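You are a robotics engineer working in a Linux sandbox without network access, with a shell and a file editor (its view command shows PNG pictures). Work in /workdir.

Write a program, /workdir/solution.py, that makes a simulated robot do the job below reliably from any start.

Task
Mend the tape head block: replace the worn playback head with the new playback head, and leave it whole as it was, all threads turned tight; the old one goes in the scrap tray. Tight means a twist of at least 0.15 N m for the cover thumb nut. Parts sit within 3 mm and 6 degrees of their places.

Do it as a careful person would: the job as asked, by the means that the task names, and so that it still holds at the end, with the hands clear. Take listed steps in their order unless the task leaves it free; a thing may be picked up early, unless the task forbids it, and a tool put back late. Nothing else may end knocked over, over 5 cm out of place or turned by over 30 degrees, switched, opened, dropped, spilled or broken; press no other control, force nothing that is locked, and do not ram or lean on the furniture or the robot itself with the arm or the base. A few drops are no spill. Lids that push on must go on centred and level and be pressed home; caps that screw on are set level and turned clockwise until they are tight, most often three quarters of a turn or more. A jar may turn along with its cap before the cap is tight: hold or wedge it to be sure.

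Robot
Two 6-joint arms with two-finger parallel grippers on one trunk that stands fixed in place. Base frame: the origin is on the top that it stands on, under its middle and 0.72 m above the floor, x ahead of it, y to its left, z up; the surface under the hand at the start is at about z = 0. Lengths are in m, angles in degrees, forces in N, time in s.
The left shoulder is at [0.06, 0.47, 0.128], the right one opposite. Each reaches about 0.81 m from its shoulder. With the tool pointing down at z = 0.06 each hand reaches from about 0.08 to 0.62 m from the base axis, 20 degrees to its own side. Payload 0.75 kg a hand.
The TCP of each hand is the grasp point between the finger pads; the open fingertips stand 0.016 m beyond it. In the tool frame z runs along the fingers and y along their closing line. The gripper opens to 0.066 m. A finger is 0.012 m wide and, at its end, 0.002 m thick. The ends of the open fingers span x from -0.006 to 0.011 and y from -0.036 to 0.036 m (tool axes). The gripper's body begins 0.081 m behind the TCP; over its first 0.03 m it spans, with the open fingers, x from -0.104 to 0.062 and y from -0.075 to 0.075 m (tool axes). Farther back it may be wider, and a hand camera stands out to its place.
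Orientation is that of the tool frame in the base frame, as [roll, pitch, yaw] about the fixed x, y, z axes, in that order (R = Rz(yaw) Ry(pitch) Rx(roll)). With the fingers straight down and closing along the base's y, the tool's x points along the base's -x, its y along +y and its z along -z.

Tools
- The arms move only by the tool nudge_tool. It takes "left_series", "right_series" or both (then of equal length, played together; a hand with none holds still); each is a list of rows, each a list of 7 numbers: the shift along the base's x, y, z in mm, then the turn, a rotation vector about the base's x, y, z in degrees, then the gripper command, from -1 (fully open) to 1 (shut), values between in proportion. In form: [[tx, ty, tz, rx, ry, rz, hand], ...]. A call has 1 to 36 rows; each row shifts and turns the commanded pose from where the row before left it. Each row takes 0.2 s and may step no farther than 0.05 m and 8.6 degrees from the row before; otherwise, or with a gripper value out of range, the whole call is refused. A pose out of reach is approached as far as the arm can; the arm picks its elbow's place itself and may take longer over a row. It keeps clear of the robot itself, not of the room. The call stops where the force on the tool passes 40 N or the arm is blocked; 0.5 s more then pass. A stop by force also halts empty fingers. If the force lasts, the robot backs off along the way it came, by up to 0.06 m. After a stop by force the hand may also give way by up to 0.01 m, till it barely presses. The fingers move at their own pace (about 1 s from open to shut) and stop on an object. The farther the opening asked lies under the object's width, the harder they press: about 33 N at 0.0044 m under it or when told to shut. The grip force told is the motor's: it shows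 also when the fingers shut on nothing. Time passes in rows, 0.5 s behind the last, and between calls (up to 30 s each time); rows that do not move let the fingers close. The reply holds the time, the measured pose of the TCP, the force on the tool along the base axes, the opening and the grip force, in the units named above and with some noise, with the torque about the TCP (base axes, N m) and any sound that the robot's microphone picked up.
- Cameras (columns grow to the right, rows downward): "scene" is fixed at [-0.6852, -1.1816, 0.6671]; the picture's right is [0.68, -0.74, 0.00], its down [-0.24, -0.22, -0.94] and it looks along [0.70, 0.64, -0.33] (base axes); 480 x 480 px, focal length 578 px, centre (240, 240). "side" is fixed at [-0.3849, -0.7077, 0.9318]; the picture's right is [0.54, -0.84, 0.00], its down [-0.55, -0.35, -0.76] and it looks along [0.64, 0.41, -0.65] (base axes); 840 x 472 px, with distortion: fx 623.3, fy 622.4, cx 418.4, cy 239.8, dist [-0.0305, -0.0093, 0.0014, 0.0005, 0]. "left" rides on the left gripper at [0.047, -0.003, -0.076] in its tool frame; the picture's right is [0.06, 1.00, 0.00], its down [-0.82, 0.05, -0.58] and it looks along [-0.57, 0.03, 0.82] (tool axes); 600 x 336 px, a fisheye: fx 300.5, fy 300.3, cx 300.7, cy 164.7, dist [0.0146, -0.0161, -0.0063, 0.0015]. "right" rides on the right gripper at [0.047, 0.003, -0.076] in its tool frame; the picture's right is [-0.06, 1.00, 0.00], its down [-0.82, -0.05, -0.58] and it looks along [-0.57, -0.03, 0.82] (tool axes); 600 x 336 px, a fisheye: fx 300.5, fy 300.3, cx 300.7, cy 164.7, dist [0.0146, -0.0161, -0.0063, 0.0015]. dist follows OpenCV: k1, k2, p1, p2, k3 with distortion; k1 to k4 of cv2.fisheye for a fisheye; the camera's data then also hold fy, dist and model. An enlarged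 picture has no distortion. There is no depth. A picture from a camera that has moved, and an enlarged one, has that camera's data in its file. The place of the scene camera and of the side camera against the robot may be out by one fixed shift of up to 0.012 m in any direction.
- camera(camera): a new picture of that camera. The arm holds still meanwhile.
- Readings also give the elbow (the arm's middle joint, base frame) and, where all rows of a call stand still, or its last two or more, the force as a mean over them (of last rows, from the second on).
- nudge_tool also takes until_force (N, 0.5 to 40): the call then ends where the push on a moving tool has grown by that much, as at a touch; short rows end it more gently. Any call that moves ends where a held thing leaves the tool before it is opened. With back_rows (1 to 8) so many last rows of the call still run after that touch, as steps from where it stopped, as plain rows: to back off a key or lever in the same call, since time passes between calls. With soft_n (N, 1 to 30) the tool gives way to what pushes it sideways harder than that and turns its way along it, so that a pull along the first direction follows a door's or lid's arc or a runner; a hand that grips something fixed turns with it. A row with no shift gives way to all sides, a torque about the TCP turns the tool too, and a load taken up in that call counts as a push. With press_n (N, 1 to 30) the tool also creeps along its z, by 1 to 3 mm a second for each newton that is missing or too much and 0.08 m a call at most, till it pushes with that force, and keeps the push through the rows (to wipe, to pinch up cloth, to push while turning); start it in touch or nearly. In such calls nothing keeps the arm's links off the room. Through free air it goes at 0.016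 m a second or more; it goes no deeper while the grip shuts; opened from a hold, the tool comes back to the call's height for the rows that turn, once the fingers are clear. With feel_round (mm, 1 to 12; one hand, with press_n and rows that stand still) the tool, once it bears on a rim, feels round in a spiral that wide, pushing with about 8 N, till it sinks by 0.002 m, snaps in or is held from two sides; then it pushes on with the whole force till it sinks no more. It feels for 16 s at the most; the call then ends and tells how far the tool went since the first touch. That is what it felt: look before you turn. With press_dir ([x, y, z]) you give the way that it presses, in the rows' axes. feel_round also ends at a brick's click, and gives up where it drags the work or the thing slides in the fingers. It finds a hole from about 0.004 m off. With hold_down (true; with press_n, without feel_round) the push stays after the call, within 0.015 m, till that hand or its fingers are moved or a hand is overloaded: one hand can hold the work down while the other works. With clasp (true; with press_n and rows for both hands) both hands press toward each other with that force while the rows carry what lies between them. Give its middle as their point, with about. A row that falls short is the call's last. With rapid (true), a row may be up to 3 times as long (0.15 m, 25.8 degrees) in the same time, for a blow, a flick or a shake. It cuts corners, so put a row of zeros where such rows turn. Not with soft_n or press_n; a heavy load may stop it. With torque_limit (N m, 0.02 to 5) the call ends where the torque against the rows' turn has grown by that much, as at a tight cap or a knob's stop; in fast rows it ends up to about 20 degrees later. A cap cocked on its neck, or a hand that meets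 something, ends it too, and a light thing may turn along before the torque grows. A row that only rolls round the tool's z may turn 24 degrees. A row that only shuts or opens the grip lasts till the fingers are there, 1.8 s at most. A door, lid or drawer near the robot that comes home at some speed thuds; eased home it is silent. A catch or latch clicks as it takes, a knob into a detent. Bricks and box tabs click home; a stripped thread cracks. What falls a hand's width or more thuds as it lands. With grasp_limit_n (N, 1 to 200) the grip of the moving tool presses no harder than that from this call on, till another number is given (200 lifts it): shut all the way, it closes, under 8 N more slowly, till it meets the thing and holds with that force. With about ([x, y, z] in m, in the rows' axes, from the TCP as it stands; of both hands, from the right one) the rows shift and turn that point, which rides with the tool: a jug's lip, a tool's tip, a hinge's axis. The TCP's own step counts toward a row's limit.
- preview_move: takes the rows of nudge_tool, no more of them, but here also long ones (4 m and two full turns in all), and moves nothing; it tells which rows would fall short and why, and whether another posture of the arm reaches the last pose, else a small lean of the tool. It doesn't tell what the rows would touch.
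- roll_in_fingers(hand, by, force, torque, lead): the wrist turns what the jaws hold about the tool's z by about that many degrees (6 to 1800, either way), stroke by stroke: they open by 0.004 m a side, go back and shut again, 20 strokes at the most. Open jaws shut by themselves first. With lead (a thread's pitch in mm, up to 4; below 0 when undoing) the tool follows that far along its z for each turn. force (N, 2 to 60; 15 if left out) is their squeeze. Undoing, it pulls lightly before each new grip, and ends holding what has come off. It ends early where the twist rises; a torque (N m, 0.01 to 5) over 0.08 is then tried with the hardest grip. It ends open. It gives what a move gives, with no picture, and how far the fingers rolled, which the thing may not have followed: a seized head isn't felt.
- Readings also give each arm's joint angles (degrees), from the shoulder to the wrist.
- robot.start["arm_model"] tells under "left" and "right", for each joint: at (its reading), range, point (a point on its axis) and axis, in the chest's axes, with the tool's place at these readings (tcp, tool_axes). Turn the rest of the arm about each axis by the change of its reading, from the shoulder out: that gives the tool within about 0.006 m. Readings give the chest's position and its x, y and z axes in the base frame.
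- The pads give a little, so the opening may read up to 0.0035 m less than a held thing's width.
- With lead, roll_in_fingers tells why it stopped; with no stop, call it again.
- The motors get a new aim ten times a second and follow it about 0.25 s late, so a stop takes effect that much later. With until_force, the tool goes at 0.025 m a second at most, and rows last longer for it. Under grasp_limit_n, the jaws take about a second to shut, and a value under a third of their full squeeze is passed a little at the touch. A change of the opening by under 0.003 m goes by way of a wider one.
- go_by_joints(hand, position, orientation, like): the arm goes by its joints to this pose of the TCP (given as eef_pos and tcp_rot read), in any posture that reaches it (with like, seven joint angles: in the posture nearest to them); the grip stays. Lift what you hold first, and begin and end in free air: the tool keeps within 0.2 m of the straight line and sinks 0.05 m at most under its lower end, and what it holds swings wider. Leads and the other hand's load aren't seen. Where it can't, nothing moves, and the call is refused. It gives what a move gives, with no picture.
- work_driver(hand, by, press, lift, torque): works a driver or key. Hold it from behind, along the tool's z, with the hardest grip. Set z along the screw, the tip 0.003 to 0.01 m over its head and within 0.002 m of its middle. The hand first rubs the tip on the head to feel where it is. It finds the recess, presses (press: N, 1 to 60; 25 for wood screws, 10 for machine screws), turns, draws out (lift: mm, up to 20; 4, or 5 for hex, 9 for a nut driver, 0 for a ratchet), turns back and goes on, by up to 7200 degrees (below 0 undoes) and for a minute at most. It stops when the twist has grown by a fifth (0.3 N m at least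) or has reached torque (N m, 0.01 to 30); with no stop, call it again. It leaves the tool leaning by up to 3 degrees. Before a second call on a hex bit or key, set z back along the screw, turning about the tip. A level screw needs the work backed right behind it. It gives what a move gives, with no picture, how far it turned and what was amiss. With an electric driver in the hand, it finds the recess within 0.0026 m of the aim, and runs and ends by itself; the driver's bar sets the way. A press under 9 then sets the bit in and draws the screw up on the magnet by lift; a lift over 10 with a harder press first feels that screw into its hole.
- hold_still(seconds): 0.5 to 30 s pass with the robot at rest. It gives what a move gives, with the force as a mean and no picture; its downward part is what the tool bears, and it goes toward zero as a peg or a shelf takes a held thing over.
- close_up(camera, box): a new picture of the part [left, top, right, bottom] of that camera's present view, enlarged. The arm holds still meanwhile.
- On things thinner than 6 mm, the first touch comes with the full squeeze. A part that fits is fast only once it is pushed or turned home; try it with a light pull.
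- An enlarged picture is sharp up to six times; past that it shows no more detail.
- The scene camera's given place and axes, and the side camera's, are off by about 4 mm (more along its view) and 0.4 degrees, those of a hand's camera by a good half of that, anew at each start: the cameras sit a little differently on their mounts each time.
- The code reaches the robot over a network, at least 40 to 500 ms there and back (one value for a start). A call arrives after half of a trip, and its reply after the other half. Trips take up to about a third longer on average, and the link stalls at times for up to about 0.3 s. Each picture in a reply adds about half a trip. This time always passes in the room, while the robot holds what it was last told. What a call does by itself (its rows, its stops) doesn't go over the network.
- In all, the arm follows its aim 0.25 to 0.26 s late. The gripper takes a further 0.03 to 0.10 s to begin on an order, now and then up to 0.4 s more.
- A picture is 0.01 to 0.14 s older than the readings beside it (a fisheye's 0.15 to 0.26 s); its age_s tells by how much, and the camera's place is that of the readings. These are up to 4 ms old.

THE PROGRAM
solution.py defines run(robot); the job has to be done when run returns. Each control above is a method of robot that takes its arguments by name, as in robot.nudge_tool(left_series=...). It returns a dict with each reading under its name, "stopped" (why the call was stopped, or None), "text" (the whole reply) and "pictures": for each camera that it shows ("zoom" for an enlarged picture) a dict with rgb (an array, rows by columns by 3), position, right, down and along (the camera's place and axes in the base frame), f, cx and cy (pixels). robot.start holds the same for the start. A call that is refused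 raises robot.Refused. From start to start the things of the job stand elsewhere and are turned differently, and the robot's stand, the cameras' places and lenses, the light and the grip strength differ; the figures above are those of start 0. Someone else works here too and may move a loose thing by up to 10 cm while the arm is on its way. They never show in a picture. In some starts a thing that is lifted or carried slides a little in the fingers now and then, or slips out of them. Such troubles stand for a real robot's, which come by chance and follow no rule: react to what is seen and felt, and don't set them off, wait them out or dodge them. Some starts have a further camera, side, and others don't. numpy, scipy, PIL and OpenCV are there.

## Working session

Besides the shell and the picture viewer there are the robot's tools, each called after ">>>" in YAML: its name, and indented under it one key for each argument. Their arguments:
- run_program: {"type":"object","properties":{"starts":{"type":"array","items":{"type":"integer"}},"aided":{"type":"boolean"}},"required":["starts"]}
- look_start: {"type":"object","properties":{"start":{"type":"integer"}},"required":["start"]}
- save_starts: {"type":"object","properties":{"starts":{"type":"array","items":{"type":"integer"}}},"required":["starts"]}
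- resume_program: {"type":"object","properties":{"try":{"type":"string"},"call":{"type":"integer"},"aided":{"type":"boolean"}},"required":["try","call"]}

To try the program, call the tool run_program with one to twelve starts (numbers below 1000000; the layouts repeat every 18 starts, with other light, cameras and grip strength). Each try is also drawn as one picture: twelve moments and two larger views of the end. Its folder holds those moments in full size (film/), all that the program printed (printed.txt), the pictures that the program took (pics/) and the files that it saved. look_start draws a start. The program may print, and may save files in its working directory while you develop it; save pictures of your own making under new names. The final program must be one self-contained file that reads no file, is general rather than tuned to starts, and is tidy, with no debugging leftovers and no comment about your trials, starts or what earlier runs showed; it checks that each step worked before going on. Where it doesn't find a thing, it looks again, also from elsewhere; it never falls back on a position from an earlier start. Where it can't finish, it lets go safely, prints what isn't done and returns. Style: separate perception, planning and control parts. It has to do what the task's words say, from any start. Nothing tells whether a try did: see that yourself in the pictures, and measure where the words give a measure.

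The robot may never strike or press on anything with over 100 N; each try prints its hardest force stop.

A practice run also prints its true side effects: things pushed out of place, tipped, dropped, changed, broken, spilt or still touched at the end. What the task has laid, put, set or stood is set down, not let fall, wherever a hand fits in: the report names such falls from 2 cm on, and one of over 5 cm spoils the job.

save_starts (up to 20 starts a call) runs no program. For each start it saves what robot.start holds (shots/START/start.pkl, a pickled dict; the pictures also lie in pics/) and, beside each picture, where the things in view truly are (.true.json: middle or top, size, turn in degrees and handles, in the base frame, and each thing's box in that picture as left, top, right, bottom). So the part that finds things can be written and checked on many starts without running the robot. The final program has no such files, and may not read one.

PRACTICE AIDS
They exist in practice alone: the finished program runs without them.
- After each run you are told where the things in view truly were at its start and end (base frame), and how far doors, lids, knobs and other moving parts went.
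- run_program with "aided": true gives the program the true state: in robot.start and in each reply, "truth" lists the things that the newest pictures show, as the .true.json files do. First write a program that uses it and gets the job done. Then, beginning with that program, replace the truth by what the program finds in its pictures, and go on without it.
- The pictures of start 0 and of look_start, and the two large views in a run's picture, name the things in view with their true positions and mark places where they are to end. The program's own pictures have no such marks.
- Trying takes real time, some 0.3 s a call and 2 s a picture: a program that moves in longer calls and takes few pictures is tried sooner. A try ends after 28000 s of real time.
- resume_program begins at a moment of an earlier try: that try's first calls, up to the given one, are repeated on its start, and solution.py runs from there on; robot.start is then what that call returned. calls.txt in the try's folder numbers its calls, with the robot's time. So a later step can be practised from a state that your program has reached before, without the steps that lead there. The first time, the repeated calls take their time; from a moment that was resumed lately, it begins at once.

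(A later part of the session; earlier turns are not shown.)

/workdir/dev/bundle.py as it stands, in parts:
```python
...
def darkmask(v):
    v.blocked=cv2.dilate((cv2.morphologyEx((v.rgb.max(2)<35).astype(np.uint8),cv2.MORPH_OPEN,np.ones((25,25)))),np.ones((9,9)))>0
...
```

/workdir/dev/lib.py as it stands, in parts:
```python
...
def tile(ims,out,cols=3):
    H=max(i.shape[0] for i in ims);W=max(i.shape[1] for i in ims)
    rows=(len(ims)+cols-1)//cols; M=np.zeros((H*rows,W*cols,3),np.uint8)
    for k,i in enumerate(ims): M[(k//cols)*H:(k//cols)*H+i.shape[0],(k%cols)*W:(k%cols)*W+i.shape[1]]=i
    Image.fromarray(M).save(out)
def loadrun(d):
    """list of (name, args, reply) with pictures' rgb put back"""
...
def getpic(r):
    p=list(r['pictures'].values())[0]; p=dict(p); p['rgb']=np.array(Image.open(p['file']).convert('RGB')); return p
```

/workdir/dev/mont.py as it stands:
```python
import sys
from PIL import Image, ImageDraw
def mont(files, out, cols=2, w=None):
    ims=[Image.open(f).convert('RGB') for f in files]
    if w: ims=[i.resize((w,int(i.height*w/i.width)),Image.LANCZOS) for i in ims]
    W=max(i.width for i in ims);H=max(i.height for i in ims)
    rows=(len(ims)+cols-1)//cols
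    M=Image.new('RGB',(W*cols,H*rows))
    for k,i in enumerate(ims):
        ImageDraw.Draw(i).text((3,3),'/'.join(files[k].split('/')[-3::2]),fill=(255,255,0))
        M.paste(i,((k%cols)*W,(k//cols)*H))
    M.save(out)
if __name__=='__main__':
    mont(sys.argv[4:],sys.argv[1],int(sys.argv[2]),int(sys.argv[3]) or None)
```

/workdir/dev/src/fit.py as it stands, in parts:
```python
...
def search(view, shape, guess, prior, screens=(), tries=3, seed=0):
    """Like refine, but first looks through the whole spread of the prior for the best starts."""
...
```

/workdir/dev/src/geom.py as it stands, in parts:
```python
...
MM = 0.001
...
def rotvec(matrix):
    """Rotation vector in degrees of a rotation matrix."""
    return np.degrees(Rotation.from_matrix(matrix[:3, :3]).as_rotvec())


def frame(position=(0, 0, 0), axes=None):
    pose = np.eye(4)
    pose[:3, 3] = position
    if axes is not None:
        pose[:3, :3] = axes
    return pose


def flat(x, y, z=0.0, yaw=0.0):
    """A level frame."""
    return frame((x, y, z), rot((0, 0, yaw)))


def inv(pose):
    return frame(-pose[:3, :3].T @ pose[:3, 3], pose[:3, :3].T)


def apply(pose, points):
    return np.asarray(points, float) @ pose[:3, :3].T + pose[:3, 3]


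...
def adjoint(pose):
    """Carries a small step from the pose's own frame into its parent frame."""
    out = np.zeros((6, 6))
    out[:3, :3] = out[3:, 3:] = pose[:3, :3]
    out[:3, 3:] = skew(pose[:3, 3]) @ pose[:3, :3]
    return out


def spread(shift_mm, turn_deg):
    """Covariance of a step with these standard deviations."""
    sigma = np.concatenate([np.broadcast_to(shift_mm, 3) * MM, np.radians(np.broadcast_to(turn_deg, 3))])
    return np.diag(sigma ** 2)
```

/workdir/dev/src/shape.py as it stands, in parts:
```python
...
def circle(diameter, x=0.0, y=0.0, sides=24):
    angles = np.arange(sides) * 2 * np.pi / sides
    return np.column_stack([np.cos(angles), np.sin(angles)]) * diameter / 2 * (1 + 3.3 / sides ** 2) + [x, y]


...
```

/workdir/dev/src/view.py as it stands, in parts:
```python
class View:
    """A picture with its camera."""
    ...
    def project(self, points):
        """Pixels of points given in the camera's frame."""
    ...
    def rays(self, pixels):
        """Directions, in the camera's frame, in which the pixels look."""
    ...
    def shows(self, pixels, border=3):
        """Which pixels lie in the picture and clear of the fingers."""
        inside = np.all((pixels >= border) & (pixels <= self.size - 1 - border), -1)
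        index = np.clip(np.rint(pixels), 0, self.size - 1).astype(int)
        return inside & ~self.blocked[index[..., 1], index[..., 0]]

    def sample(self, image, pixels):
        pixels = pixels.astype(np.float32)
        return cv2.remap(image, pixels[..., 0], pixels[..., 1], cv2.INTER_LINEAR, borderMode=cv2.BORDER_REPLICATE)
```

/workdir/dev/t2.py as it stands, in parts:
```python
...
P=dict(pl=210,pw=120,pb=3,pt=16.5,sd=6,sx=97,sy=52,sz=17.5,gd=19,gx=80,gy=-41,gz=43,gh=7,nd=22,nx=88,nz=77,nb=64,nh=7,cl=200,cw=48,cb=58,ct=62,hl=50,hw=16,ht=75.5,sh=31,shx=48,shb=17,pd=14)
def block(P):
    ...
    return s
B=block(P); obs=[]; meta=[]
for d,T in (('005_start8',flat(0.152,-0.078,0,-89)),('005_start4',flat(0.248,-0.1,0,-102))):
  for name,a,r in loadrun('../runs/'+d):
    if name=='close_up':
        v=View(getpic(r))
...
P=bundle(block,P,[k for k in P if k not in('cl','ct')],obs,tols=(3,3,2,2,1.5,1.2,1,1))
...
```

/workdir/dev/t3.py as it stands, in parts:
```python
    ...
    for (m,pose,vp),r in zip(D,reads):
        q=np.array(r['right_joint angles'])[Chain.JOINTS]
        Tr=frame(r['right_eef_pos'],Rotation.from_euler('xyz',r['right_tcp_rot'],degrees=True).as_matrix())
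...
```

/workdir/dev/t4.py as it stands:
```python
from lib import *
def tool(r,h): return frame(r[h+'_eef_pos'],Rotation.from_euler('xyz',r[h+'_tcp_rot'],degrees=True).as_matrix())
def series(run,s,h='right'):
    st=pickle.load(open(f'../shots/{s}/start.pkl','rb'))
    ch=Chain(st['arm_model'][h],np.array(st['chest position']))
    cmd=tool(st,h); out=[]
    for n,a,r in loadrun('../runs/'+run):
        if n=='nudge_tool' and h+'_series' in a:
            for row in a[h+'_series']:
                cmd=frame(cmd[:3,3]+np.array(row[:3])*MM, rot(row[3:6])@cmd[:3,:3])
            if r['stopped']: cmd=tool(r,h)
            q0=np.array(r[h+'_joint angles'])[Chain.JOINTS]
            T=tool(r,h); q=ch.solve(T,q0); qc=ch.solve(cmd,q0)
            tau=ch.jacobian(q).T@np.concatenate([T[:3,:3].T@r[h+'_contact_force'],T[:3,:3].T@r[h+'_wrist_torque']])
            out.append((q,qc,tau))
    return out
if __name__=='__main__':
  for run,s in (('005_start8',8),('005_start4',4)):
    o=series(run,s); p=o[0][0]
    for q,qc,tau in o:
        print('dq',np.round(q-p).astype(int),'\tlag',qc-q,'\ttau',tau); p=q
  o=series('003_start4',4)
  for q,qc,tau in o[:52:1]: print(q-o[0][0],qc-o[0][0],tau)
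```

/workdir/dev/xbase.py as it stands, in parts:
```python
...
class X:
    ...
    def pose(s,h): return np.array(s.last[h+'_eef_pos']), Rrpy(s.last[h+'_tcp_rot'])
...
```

```bash
cd /workdir/dev; cat > t5.py <<'EOF'
from t4 import *
o=series('006_start5',5); sg=np.array([1,1,-1,1,1,1.])
print(o[3][0])
for q,qc,tau in o[3:54]: print(((qc-o[3][1])*sg)[0].round(2),'\t',(q-o[3][1])*sg,'\t',(qc-q)*sg)
EOF
python3 t5.py; cd ..; f=($(ls runs/006_start5/pics/*_right.png)); python3 dev/mont.py dev/m.png 3 600 ${f[@]:1}
```

```text
[77.77 17.9  83.6   0.67 77.86 33.99]
0.0 	 [-0.3  -0.77 -0.09  0.65  0.   -0.03] 	 [ 0.3   0.77  0.09 -0.65 -0.    0.03]
-0.0 	 [-0.25 -0.74 -0.11  0.56  0.02  0.03] 	 [ 0.25  0.74  0.11 -0.56 -0.02 -0.03]
0.25 	 [ 0.08 -0.7  -0.14  0.62  0.02  0.05] 	 [ 0.17  0.95  0.39 -0.37  0.23  0.2 ]
0.5 	 [ 0.12 -0.66 -0.23  0.9  -0.05  0.03] 	 [ 0.38  1.16  0.73 -0.4   0.55  0.47]
0.75 	 [ 0.27 -0.29 -0.19  1.45  0.23  0.17] 	 [ 0.48  1.04  0.94 -0.7   0.52  0.58]
1.0 	 [ 0.72 -0.19 -0.24  1.42  0.2   0.53] 	 [ 0.28  1.19  1.24 -0.42  0.8   0.47]
1.25 	 [ 0.96  0.09 -0.1   1.63  0.52  0.73] 	 [ 0.29  1.16  1.35 -0.38  0.73  0.52]
1.5 	 [1.23 0.41 0.1  1.79 0.79 0.97] 	 [ 0.27  1.09  1.4  -0.29  0.71  0.53]
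1.75 	 [1.4  0.78 0.56 2.1  1.26 1.6 ] 	 [ 0.35  0.97  1.19 -0.35  0.49  0.15]
2.0 	 [1.87 0.92 0.72 2.09 1.4  2.07] 	 [ 0.13  1.08  1.28 -0.09  0.6  -0.07]
2.25 	 [1.9  0.88 0.66 2.68 1.33 1.99] 	 [ 0.35  1.37  1.59 -0.43  0.92  0.26]
2.5 	 [2.22 1.19 1.1  2.93 1.77 2.27] 	 [ 0.28  1.31  1.4  -0.43  0.73  0.23]
2.5 	 [2.23 1.23 1.14 2.93 1.77 2.29] 	 [ 0.27  1.27  1.36 -0.43  0.73  0.21]
2.5 	 [2.25 1.24 1.18 2.93 1.79 2.31] 	 [ 0.25  1.26  1.32 -0.43  0.71  0.19]
2.5 	 [2.26 1.27 1.23 2.93 1.81 2.32] 	 [ 0.24  1.23  1.27 -0.43  0.69  0.18]
2.5 	 [2.22 1.28 1.22 3.01 1.73 2.26] 	 [ 0.28  1.22  1.28 -0.51  0.77  0.24]
2.25 	 [2.16 1.29 1.24 3.01 1.75 2.2 ] 	 [ 0.09  0.96  1.01 -0.76  0.5   0.05]
2.0 	 [1.93 1.35 1.36 2.86 1.79 2.01] 	 [ 0.07  0.65  0.64 -0.86  0.21 -0.01]
1.75 	 [1.59 1.43 1.14 2.43 1.44 1.73] 	 [ 0.16  0.32  0.61 -0.68  0.31  0.02]
1.5 	 [1.34 1.43 1.11 2.42 1.43 1.47] 	 [ 0.16  0.07  0.39 -0.92  0.07  0.03]
1.25 	 [1.26 1.35 0.72 1.95 1.2  0.97] 	 [-0.01 -0.1   0.53 -0.7   0.05  0.28]
1.0 	 [0.9  1.37 0.52 1.92 1.14 0.71] 	 [ 0.1  -0.37  0.48 -0.92 -0.14  0.29]
0.75 	 [0.75 1.37 0.45 1.57 0.94 0.52] 	 [ 0.   -0.62  0.3  -0.82 -0.19  0.23]
0.5 	 [0.48 1.3  0.26 1.2  0.83 0.42] 	 [ 0.02 -0.8   0.24 -0.7  -0.33  0.08]
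0.25 	 [ 0.14  1.21 -0.27  1.1   0.09  0.1 ] 	 [ 0.11 -0.96  0.52 -0.85  0.16  0.15]
-0.0 	 [-0.12  1.18 -0.32  1.09  0.08 -0.16] 	 [ 0.12 -1.18  0.32 -1.09 -0.08  0.16]
-0.25 	 [-0.28  0.82 -0.63  0.49 -0.21 -0.29] 	 [ 0.03 -1.07  0.38 -0.74 -0.04  0.04]
-0.5 	 [-0.6   0.56 -0.9   0.45 -0.43 -0.61] 	 [ 0.1  -1.06  0.4  -0.95 -0.07  0.11]
-0.75 	 [-0.86  0.3  -1.13 -0.09 -0.65 -0.84] 	 [ 0.11 -1.05  0.38 -0.66 -0.1   0.09]
-1.0 	 [-1.04 -0.   -1.38 -0.26 -0.85 -0.98] 	 [ 0.04 -1.    0.38 -0.74 -0.15 -0.02]
-1.25 	 [-1.41 -0.21 -1.67 -0.35 -1.25 -1.83] 	 [ 0.16 -1.04  0.42 -0.9  -0.    0.58]
-1.5 	 [-1.75 -0.37 -1.76 -0.69 -1.32 -2.09] 	 [ 0.25 -1.13  0.26 -0.81 -0.18  0.59]
-1.75 	 [-1.88 -0.65 -1.91 -0.91 -1.54 -2.17] 	 [ 0.13 -1.1   0.16 -0.84 -0.21  0.42]
-2.0 	 [-2.21 -0.7  -1.93 -0.9  -1.51 -2.49] 	 [ 0.21 -1.3  -0.07 -1.1  -0.49  0.49]
-2.25 	 [-2.4  -0.94 -2.1  -1.35 -1.77 -2.67] 	 [ 0.15 -1.31 -0.15 -0.9  -0.48  0.42]
-2.5 	 [-2.76 -1.31 -2.68 -1.47 -2.38 -2.99] 	 [ 0.26 -1.19  0.18 -1.03 -0.12  0.49]
-2.5 	 [-2.72 -1.38 -2.75 -1.84 -2.4  -2.86] 	 [ 0.22 -1.12  0.25 -0.66 -0.1   0.36]
-2.5 	 [-2.71 -1.39 -2.75 -1.84 -2.39 -2.95] 	 [ 0.21 -1.11  0.25 -0.66 -0.11  0.45]
-2.5 	 [-2.71 -1.42 -2.75 -1.84 -2.36 -2.95] 	 [ 0.21 -1.08  0.25 -0.66 -0.14  0.45]
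-2.5 	 [-2.72 -1.44 -2.75 -1.84 -2.34 -2.96] 	 [ 0.22 -1.06  0.25 -0.66 -0.16  0.46]
-2.25 	 [-2.61 -1.51 -2.83 -1.84 -2.35 -2.85] 	 [ 0.36 -0.74  0.58 -0.41  0.1   0.6 ]
-2.0 	 [-2.31 -1.51 -2.81 -1.62 -2.33 -2.51] 	 [ 0.31 -0.49  0.81 -0.38  0.33  0.51]
-1.75 	 [-2.24 -1.59 -2.82 -1.02 -2.27 -2.49] 	 [ 0.49 -0.16  1.07 -0.73  0.52  0.74]
-1.5 	 [-1.98 -1.58 -2.55 -0.91 -1.83 -2.26] 	 [ 0.48  0.08  1.05 -0.59  0.33  0.76]
-1.25 	 [-1.61 -1.64 -2.46 -0.89 -1.82 -1.9 ] 	 [ 0.36  0.39  1.21 -0.36  0.57  0.65]
-1.0 	 [-1.5  -1.64 -2.03 -0.37 -1.34 -1.82] 	 [ 0.5   0.64  1.03 -0.63  0.34  0.82]
-0.75 	 [-1.18 -1.66 -2.03 -0.38 -1.31 -1.6 ] 	 [ 0.43  0.91  1.28 -0.37  0.56  0.85]
-0.5 	 [-0.93 -1.62 -1.95 -0.02 -1.26 -0.93] 	 [ 0.43  1.12  1.45 -0.48  0.76  0.43]
-0.25 	 [-0.61 -1.18 -1.18  0.09 -0.41 -0.73] 	 [ 0.36  0.93  0.93 -0.34  0.16  0.48]
-0.0 	 [-0.23 -1.06 -1.08  0.17 -0.49 -0.37] 	 [ 0.23  1.06  1.08 -0.17  0.49  0.37]
-66.29 	 [ -66.53  -38.34  -31.86    0.34    9.   -142.67] 	 [ 0.23 -1.6  -1.51 -0.41 -2.47  0.39]
```

View /workdir/dev/m.png

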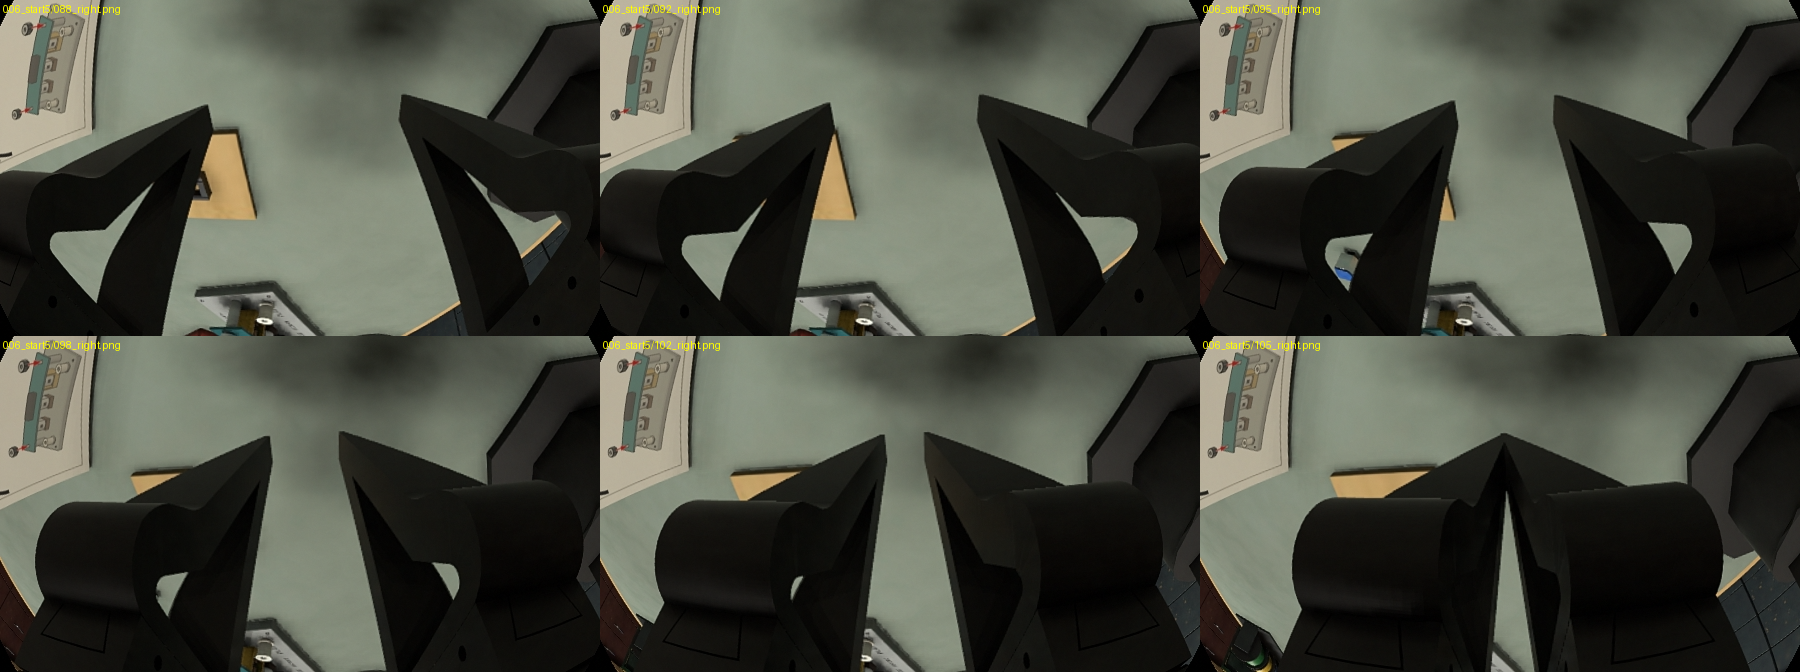

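```bash
cd /workdir/dev; cat > t6.py <<'EOF'
from bundle import *
from t4 import tool
src=open('t2.py').read(); exec(src[src.index('P=dict'):src.index('B=block(P)')])
P.update(pl=209.16,pw=119.09,pb=4.29,pt=15.82,sd=5.21,sx=96.27,sy=51.17,sz=17.21,gd=20,gy=-41,gz=43.28,gh=8.45,nd=20.57,nz=77.2,nb=62.4,nh=6.66,cw=47.7,cb=58.45,hl=54.5,hw=14.5,ht=75.94,shb=17.85)
B=block(P); T=flat(0.202,-0.034,0,-46); f=None; k=0; e0=None
for n,a,r in loadrun('../runs/006_start5'):
    if 'time' in r: last=r; 
    if n=='close_up' and a['box'][3]==300:
        v=View(getpic(r)); darkmask(v); g=inv(v.pose)@T
        A=adjoint(inv(g)@frame((0,0,0.09))); f=search(v,B,g,A@spread(7,3)@A.T)
        Tr=tool(last,'right')
        if e0 is None: M=inv(Tr)@v.pose; e0=1
        Tt=T@inv(f.pose)@inv(M); Tc=v.pose@inv(M)
        print(round(f.support,2),Tr[:3,3]*1000,(Tt[:3,3]-Tr[:3,3])*1000,rotvec(Tt@inv(Tr)),'| cam-based',(Tt[:3,3]-Tc[:3,3])*1000,rotvec(Tt@inv(Tc)),last['right_joint angles'])
ims=[];
for n,a,r in loadrun('../runs/006_start5'):
    if 'time' in r: last=r; 
    if n=='close_up' and a['box'][3]==336:
        p=getpic(r); print(last['right_finger_gap'],p['file'],p['f'],p['cx'],p['cy']); ims.append((255*(p['rgb']/255.)**0.45).astype(np.uint8))
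ims=[cv2.resize(i,None,fx=1.5,fy=1.5,interpolation=cv2.INTER_CUBIC)[200:] for i in ims]
tile([ims[0],ims[2],ims[3],ims[5]],'m.png',2)
EOF
python3 t6.py
```

```text
0.69 [151.9 -34.6 135.2] [-11.55   9.55   5.56] [ 6.1   1.81 -3.14] | cam-based [-11.55   9.55   5.56] [ 6.1   1.81 -3.14] [77.8, 17.9, 0.0, 83.6, 0.6, 77.8, 34.0]
0.75 [144.8 -34.2 131.4] [-11.68  11.48   4.19] [ 5.17  1.77 -3.47] | cam-based [-11.51  11.46   4.18] [ 5.21  1.82 -3.43] [78.4, 18.3, 0.0, 83.8, 1.4, 78.1, 34.2]
0.73 [136.2 -33.2 127.5] [-10.88  11.52   4.  ] [ 5.23  2.46 -3.39] | cam-based [-10.96  10.97   4.11] [ 5.25  2.44 -3.34] [79.3, 19.0, 0.0, 83.4, 1.9, 78.6, 35.0]
0.75 [128.2 -31.1 126.8] [-10.78  11.64   4.31] [ 5.24  2.66 -3.4 ] | cam-based [-10.89  11.33   4.5 ] [ 5.25  2.66 -3.32] [80.0, 19.6, 0.0, 82.8, 2.8, 79.2, 36.0]
0.78 [124.8 -29.8 126.7] [-10.73  11.53   4.12] [ 5.23  2.67 -3.4 ] | cam-based [-11.03  11.29   4.22] [ 5.24  2.66 -3.34] [80.3, 19.9, 0.0, 82.4, 3.0, 79.6, 36.3]
0.77 [125.3 -29.4 126.6] [-10.66  11.41   4.33] [ 5.19  2.61 -3.38] | cam-based [-11.05  11.24   4.21] [ 5.25  2.68 -3.33] [80.2, 20.0, 0.0, 82.2, 3.0, 79.7, 36.2]
0.72 [133.7 -30.3 124.8] [-10.94  11.49   4.08] [ 5.22  2.35 -3.43] | cam-based [-11.08  11.4    4.02] [ 5.19  2.4  -3.4 ] [79.4, 20.1, 0.0, 82.5, 2.5, 79.2, 35.5]
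0.7 [140.8 -33.  121.8] [-10.66  11.59   3.67] [ 5.17  2.18 -3.51] | cam-based [-10.81  11.72   3.89] [ 5.21  2.22 -3.42] [78.8, 20.0, 0.0, 83.1, 1.6, 78.8, 34.6]
0.67 [148.9 -35.2 119.3] [-10.78  12.     3.7 ] [ 4.95  1.8  -3.54] | cam-based [-11.08  11.88   3.38] [ 4.92  1.88 -3.53] [78.0, 19.8, 0.0, 83.9, 1.1, 77.9, 33.9]
0.77 [158.2 -38.4 121.9] [-10.58  11.28   4.  ] [ 5.19  1.68 -3.4 ] | cam-based [-10.98  11.22   3.83] [ 5.25  1.8  -3.38] [77.2, 19.0, 0.0, 84.7, 0.0, 77.2, 33.2]
0.72 [166.7 -41.  123.9] [-10.39  10.04   4.67] [ 5.79  1.48 -3.23] | cam-based [-11.21  10.38   4.48] [ 5.86  1.72 -3.27] [76.3, 18.3, 0.0, 85.3, -0.6, 76.5, 31.9]
0.63 [173.7 -42.8 126.6] [-11.15   9.16   6.09] [ 6.28  1.17 -3.26] | cam-based [-11.41   8.88   6.16] [ 6.21  1.24 -3.17] [75.7, 17.7, 0.0, 85.6, -1.3, 76.1, 31.4]
0.75 [177.4 -44.7 126.8] [-9.85 11.21  3.83] [ 5.33  2.04 -3.32] | cam-based [-9.98 11.34  3.64] [ 5.36  2.09 -3.23] [75.4, 17.3, 0.0, 86.3, -1.8, 75.4, 31.1]
0.72 [176.5 -45.  127.3] [-9.97 11.43  3.82] [ 5.44  2.02 -3.3 ] | cam-based [-10.11  11.36   3.68] [ 5.4   2.08 -3.2 ] [75.5, 17.1, 0.0, 86.4, -1.8, 75.4, 31.2]
0.68 [168.7 -43.5 129.2] [-10.96   9.61   5.76] [ 6.18  1.53 -3.24] | cam-based [-10.9    9.45   4.98] [ 6.12  1.59 -3.14] [76.1, 17.0, 0.0, 86.1, -0.9, 76.0, 31.8]
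0.71 [161.1 -41.  132.5] [-11.1   10.     5.19] [ 5.98  1.76 -3.22] | cam-based [-11.16   9.55   5.07] [ 6.01  1.81 -3.14] [76.9, 17.0, 0.0, 85.5, -0.4, 76.6, 32.5]
0.74 [152.5 -37.5 132.7] [-11.15  10.76   4.5 ] [ 5.52  1.81 -3.32] | cam-based [-11.49  10.54   4.48] [ 5.57  1.88 -3.25] [77.8, 17.6, 0.0, 84.6, 0.2, 77.4, 33.7]
0.0661 ../runs/006_start5/pics/089_zoom.png 418.2 301.4 292.1
0.0498 ../runs/006_start5/pics/093_zoom.png 418.2 301.4 292.1
0.0332 ../runs/006_start5/pics/096_zoom.png 418.2 301.4 292.1
0.0231 ../runs/006_start5/pics/100_zoom.png 418.2 301.4 292.1
0.0129 ../runs/006_start5/pics/103_zoom.png 418.2 301.4 292.1
0.0002 ../runs/006_start5/pics/106_zoom.png 418.2 301.4 292.1
```

View /workdir/dev/m.png

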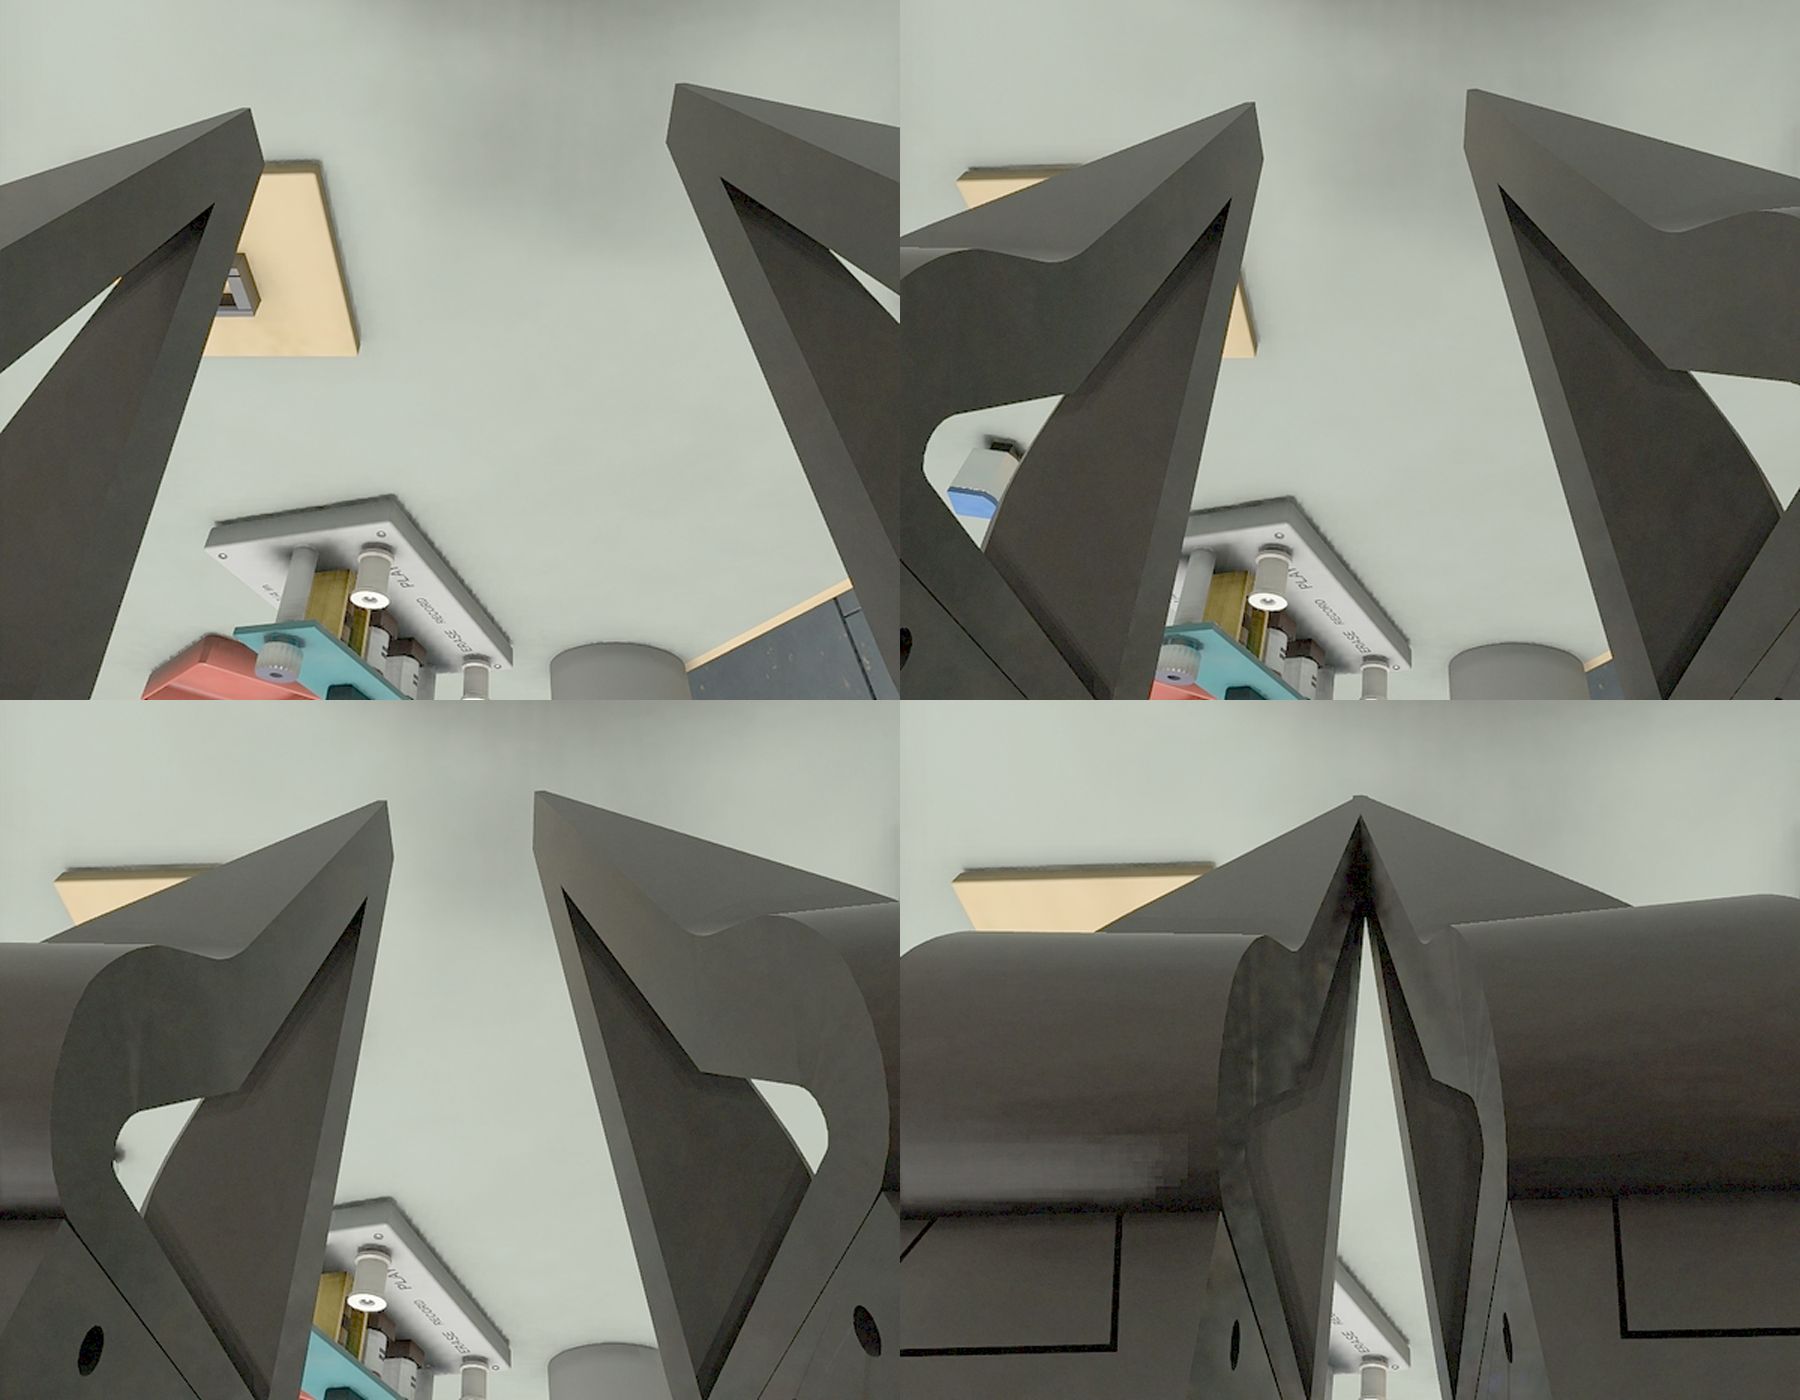

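```bash
cd /workdir/dev; cat > t7.py <<'EOF'
from bundle import *
from t4 import tool
from scipy.optimize import least_squares
for n,a,r in loadrun('../runs/006_start5'):
    if 'time' in r: last=r
    if n=='close_up' and a['box'][3]==336: v=View(getpic(r)); M=inv(tool(last,'right'))@v.pose
print(M[:3,3]*1000, M[:3,:3].T.round(4), rotvec(M))
np.set_printoptions(precision=4); print(M[:3,:3].T); np.set_printoptions(precision=2)
obs={'A':[(66.1,-1,248,108),(66.1,1,677,84),(33.2,-1,354,102),(33.2,1,568,90),(23.1,-1,386,100),(23.1,1,535,92)],
'B':[(66.1,-1,265,162),(66.1,1,667,142),(33.2,-1,363,158),(33.2,1,564,148),(23.1,-1,393,156),(23.1,1,533,149)],
'C':[(66.1,-1,214,203),(66.1,1,721,178),(33.2,-1,331,198),(33.2,1,599,184),(23.1,-1,366,196),(23.1,1,562,185)],
'Ao':[(66.1,-1,240,109),(66.1,1,686,83),(33.2,-1,346,103),(33.2,1,577,89),(23.1,-1,378,101),(23.1,1,544,91)],
'D':[(33.2,-1,177,393),(33.2,1,770,369),(23.1,-1,242,390),(23.1,1,702,372),(0.2,-1,392,388),(0.2,1,534,378)],
'E':[(33.2,-1,215,700),(23.1,-1,268,700),(23.1,1,700,683),(0.2,-1,410,695),(0.2,1,552,680)],
'dip':[(33.2,-1,152,262),(33.2,1,773,232),(23.1,-1,218,259),(23.1,1,703,235),(0.2,-1,393,251),(0.2,1,526,243)],
'hump':[(33.2,-1,72,249),(33.2,1,865,209),(23.1,-1,157,246),(23.1,1,772,213),(0.2,-1,362,236),(0.2,1,551,225)],
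}
for k,o in obs.items():
    def res(p):
        return np.concatenate([v.project(apply(inv(M),np.array([p[0],s*(g/2+p[1])+p[3],p[2]])*MM))-((np.array([u,w+200])+0.5)/1.5-0.5) for g,s,u,w in o])
    f=least_squares(res,[0,0,0,0]); print(k,f.x,np.abs(f.fun).max())
# lines: points on silhouettes
lines={'inner':[(66.1,-1,91,700),(66.1,-1,178,430),(66.1,1,900,664),(66.1,1,783,400),(33.2,-1,247,700),(33.2,1,715,700),(23.1,-1,300,700),(23.1,1,661,700),(0.2,-1,437,700),(0.2,1,526,700)],
'outer':[(66.1,-1,0,186),(66.1,1,900,128),(33.2,-1,0,238),(33.2,1,900,178),(23.1,-1,48,240),(23.1,1,896,201),(0.2,-1,195,232),(0.2,1,733,206)]}
for k,o in lines.items():
    print(k)
    for g,s,u,w in o:
        d=M[:3,:3]@v.rays(((np.array([u,w+200])+0.5)/1.5-0.5))[0]; c=M[:3,3]*1000
        print(g,s,[ (lambda p:(round(p[0],1),round(s*p[1]-g/2,1),round(p[2],1)))(c+d*(x-c[0])/d[0]) for x in ((-10,-6,-3) if k=='inner' else (6,11,15))])
EOF
python3 t7.py | sed 's/np.float64//g'
```

```text
[ 46.19   2.86 -76.82] [[-0.06  1.   -0.  ]
 [-0.82 -0.05 -0.57]
 [-0.57 -0.03  0.82]] [-26.89 -28.47  90.3 ]
[[-0.0609  0.9981 -0.0013]
 [-0.8169 -0.0506 -0.5745]
 [-0.5735 -0.0339  0.8185]]
A [ 8.7  -0.14 14.34  2.01] 0.39061032807393303
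B [-1.49 -0.09 15.32  1.97] 1.0304751139125585
C [ 1.72  1.96 -2.23  1.94] 0.7035683456276729
Ao [ 8.69  1.16 14.35  2.07] 0.297194194200614
D [ 11.3    5.12 -45.42   1.89] 3.1239447437084777
E [-13.12   5.74 -56.27   1.75] 5.5270482809974055
dip [ 21.5    4.46 -42.73   1.83] 3.203716713155927
hump [ 26.93   5.09 -48.64   2.1 ] 2.098662277922813
inner
66.1 -1 [((-10.0), (-4.1), (-57.3)), ((-6.0), (-6.4), (-58.7)), ((-3.0), (-8.1), (-59.8))]
66.1 -1 [((-10.0), (-1.8), (-31.5)), ((-6.0), (-4.2), (-34.7)), ((-3.0), (-6.0), (-37.2))]
66.1 1 [((-10.0), (0.7), (-56.3)), ((-6.0), (-1.5), (-57.8)), ((-3.0), (-3.1), (-58.9))]
66.1 1 [((-10.0), (2.8), (-30.8)), ((-6.0), (0.5), (-34.1)), ((-3.0), (-1.3), (-36.5))]
33.2 -1 [((-10.0), (-0.2), (-57.6)), ((-6.0), (-1.5), (-59.0)), ((-3.0), (-2.6), (-60.0))]
33.2 1 [((-10.0), (2.5), (-58.4)), ((-6.0), (1.4), (-59.7)), ((-3.0), (0.5), (-60.7))]
23.1 -1 [((-10.0), (0.7), (-57.7)), ((-6.0), (-0.4), (-59.0)), ((-3.0), (-1.2), (-60.1))]
23.1 1 [((-10.0), (3.6), (-58.3)), ((-6.0), (2.7), (-59.6)), ((-3.0), (2.1), (-60.6))]
0.2 -1 [((-10.0), (1.6), (-57.9)), ((-6.0), (1.2), (-59.3)), ((-3.0), (1.0), (-60.3))]
0.2 1 [((-10.0), (5.0), (-58.1)), ((-6.0), (4.8), (-59.4)), ((-3.0), (4.7), (-60.4))]
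outer
66.1 -1 [((6.0), (29.1), (-1.5)), ((11.0), (21.0), (-10.9)), ((15.0), (14.6), (-18.4))]
66.1 1 [((6.0), (28.2), (1.0)), ((11.0), (20.9), (-8.7)), ((15.0), (15.1), (-16.4))]
33.2 -1 [((6.0), (37.6), (-14.7)), ((11.0), (30.5), (-22.4)), ((15.0), (24.8), (-28.6))]
33.2 1 [((6.0), (37.3), (-11.8)), ((11.0), (30.9), (-19.9)), ((15.0), (25.8), (-26.4))]
23.1 -1 [((6.0), (36.2), (-15.7)), ((11.0), (29.9), (-23.3)), ((15.0), (24.8), (-29.4))]
23.1 1 [((6.0), (39.1), (-16.7)), ((11.0), (33.1), (-24.2)), ((15.0), (28.4), (-30.2))]
0.2 -1 [((6.0), (29.8), (-15.6)), ((11.0), (25.8), (-23.2)), ((15.0), (22.5), (-29.3))]
0.2 1 [((6.0), (32.7), (-16.0)), ((11.0), (28.9), (-23.6)), ((15.0), (26.0), (-29.6))]
```

```bash
cd /workdir/dev; cat > t8.py <<'EOF'
from lib import *
ims=[]
xs=np.arange(0.75,-0.15,-0.004); ys=np.arange(0.72,-0.72,-0.004)
G=np.stack(np.meshgrid(xs,ys,indexing='ij'),-1); G=np.concatenate([G,0*G[...,:1]],-1)
for s in range(18):
    st=pickle.load(open(f'../shots/{s}/start.pkl','rb'))
    v=View(st['pictures']['side']); px=v.project(apply(inv(v.pose),G)); im=v.sample(v.rgb,px); ok=v.shows(px,0)
    v2=View(st['pictures']['scene']); px=v2.project(apply(inv(v2.pose),G)); im2=v2.sample(v2.rgb,px)*v2.shows(px,0)[...,None]
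    im=np.where(ok[...,None],im,im2).astype(np.uint8).copy()
    for y in (0.47,-0.47): cv2.circle(im,(int((0.72-y)/0.004),int((0.75-0.06)/0.004)),int(0.56/0.004),(255,255,0),1)
    cv2.putText(im,str(s),(3,14),0,0.5,(255,255,255),1)
    ims.append(im)
tile(ims,'m.png',5)
EOF
python3 t8.py
```

```text
(no output)
```

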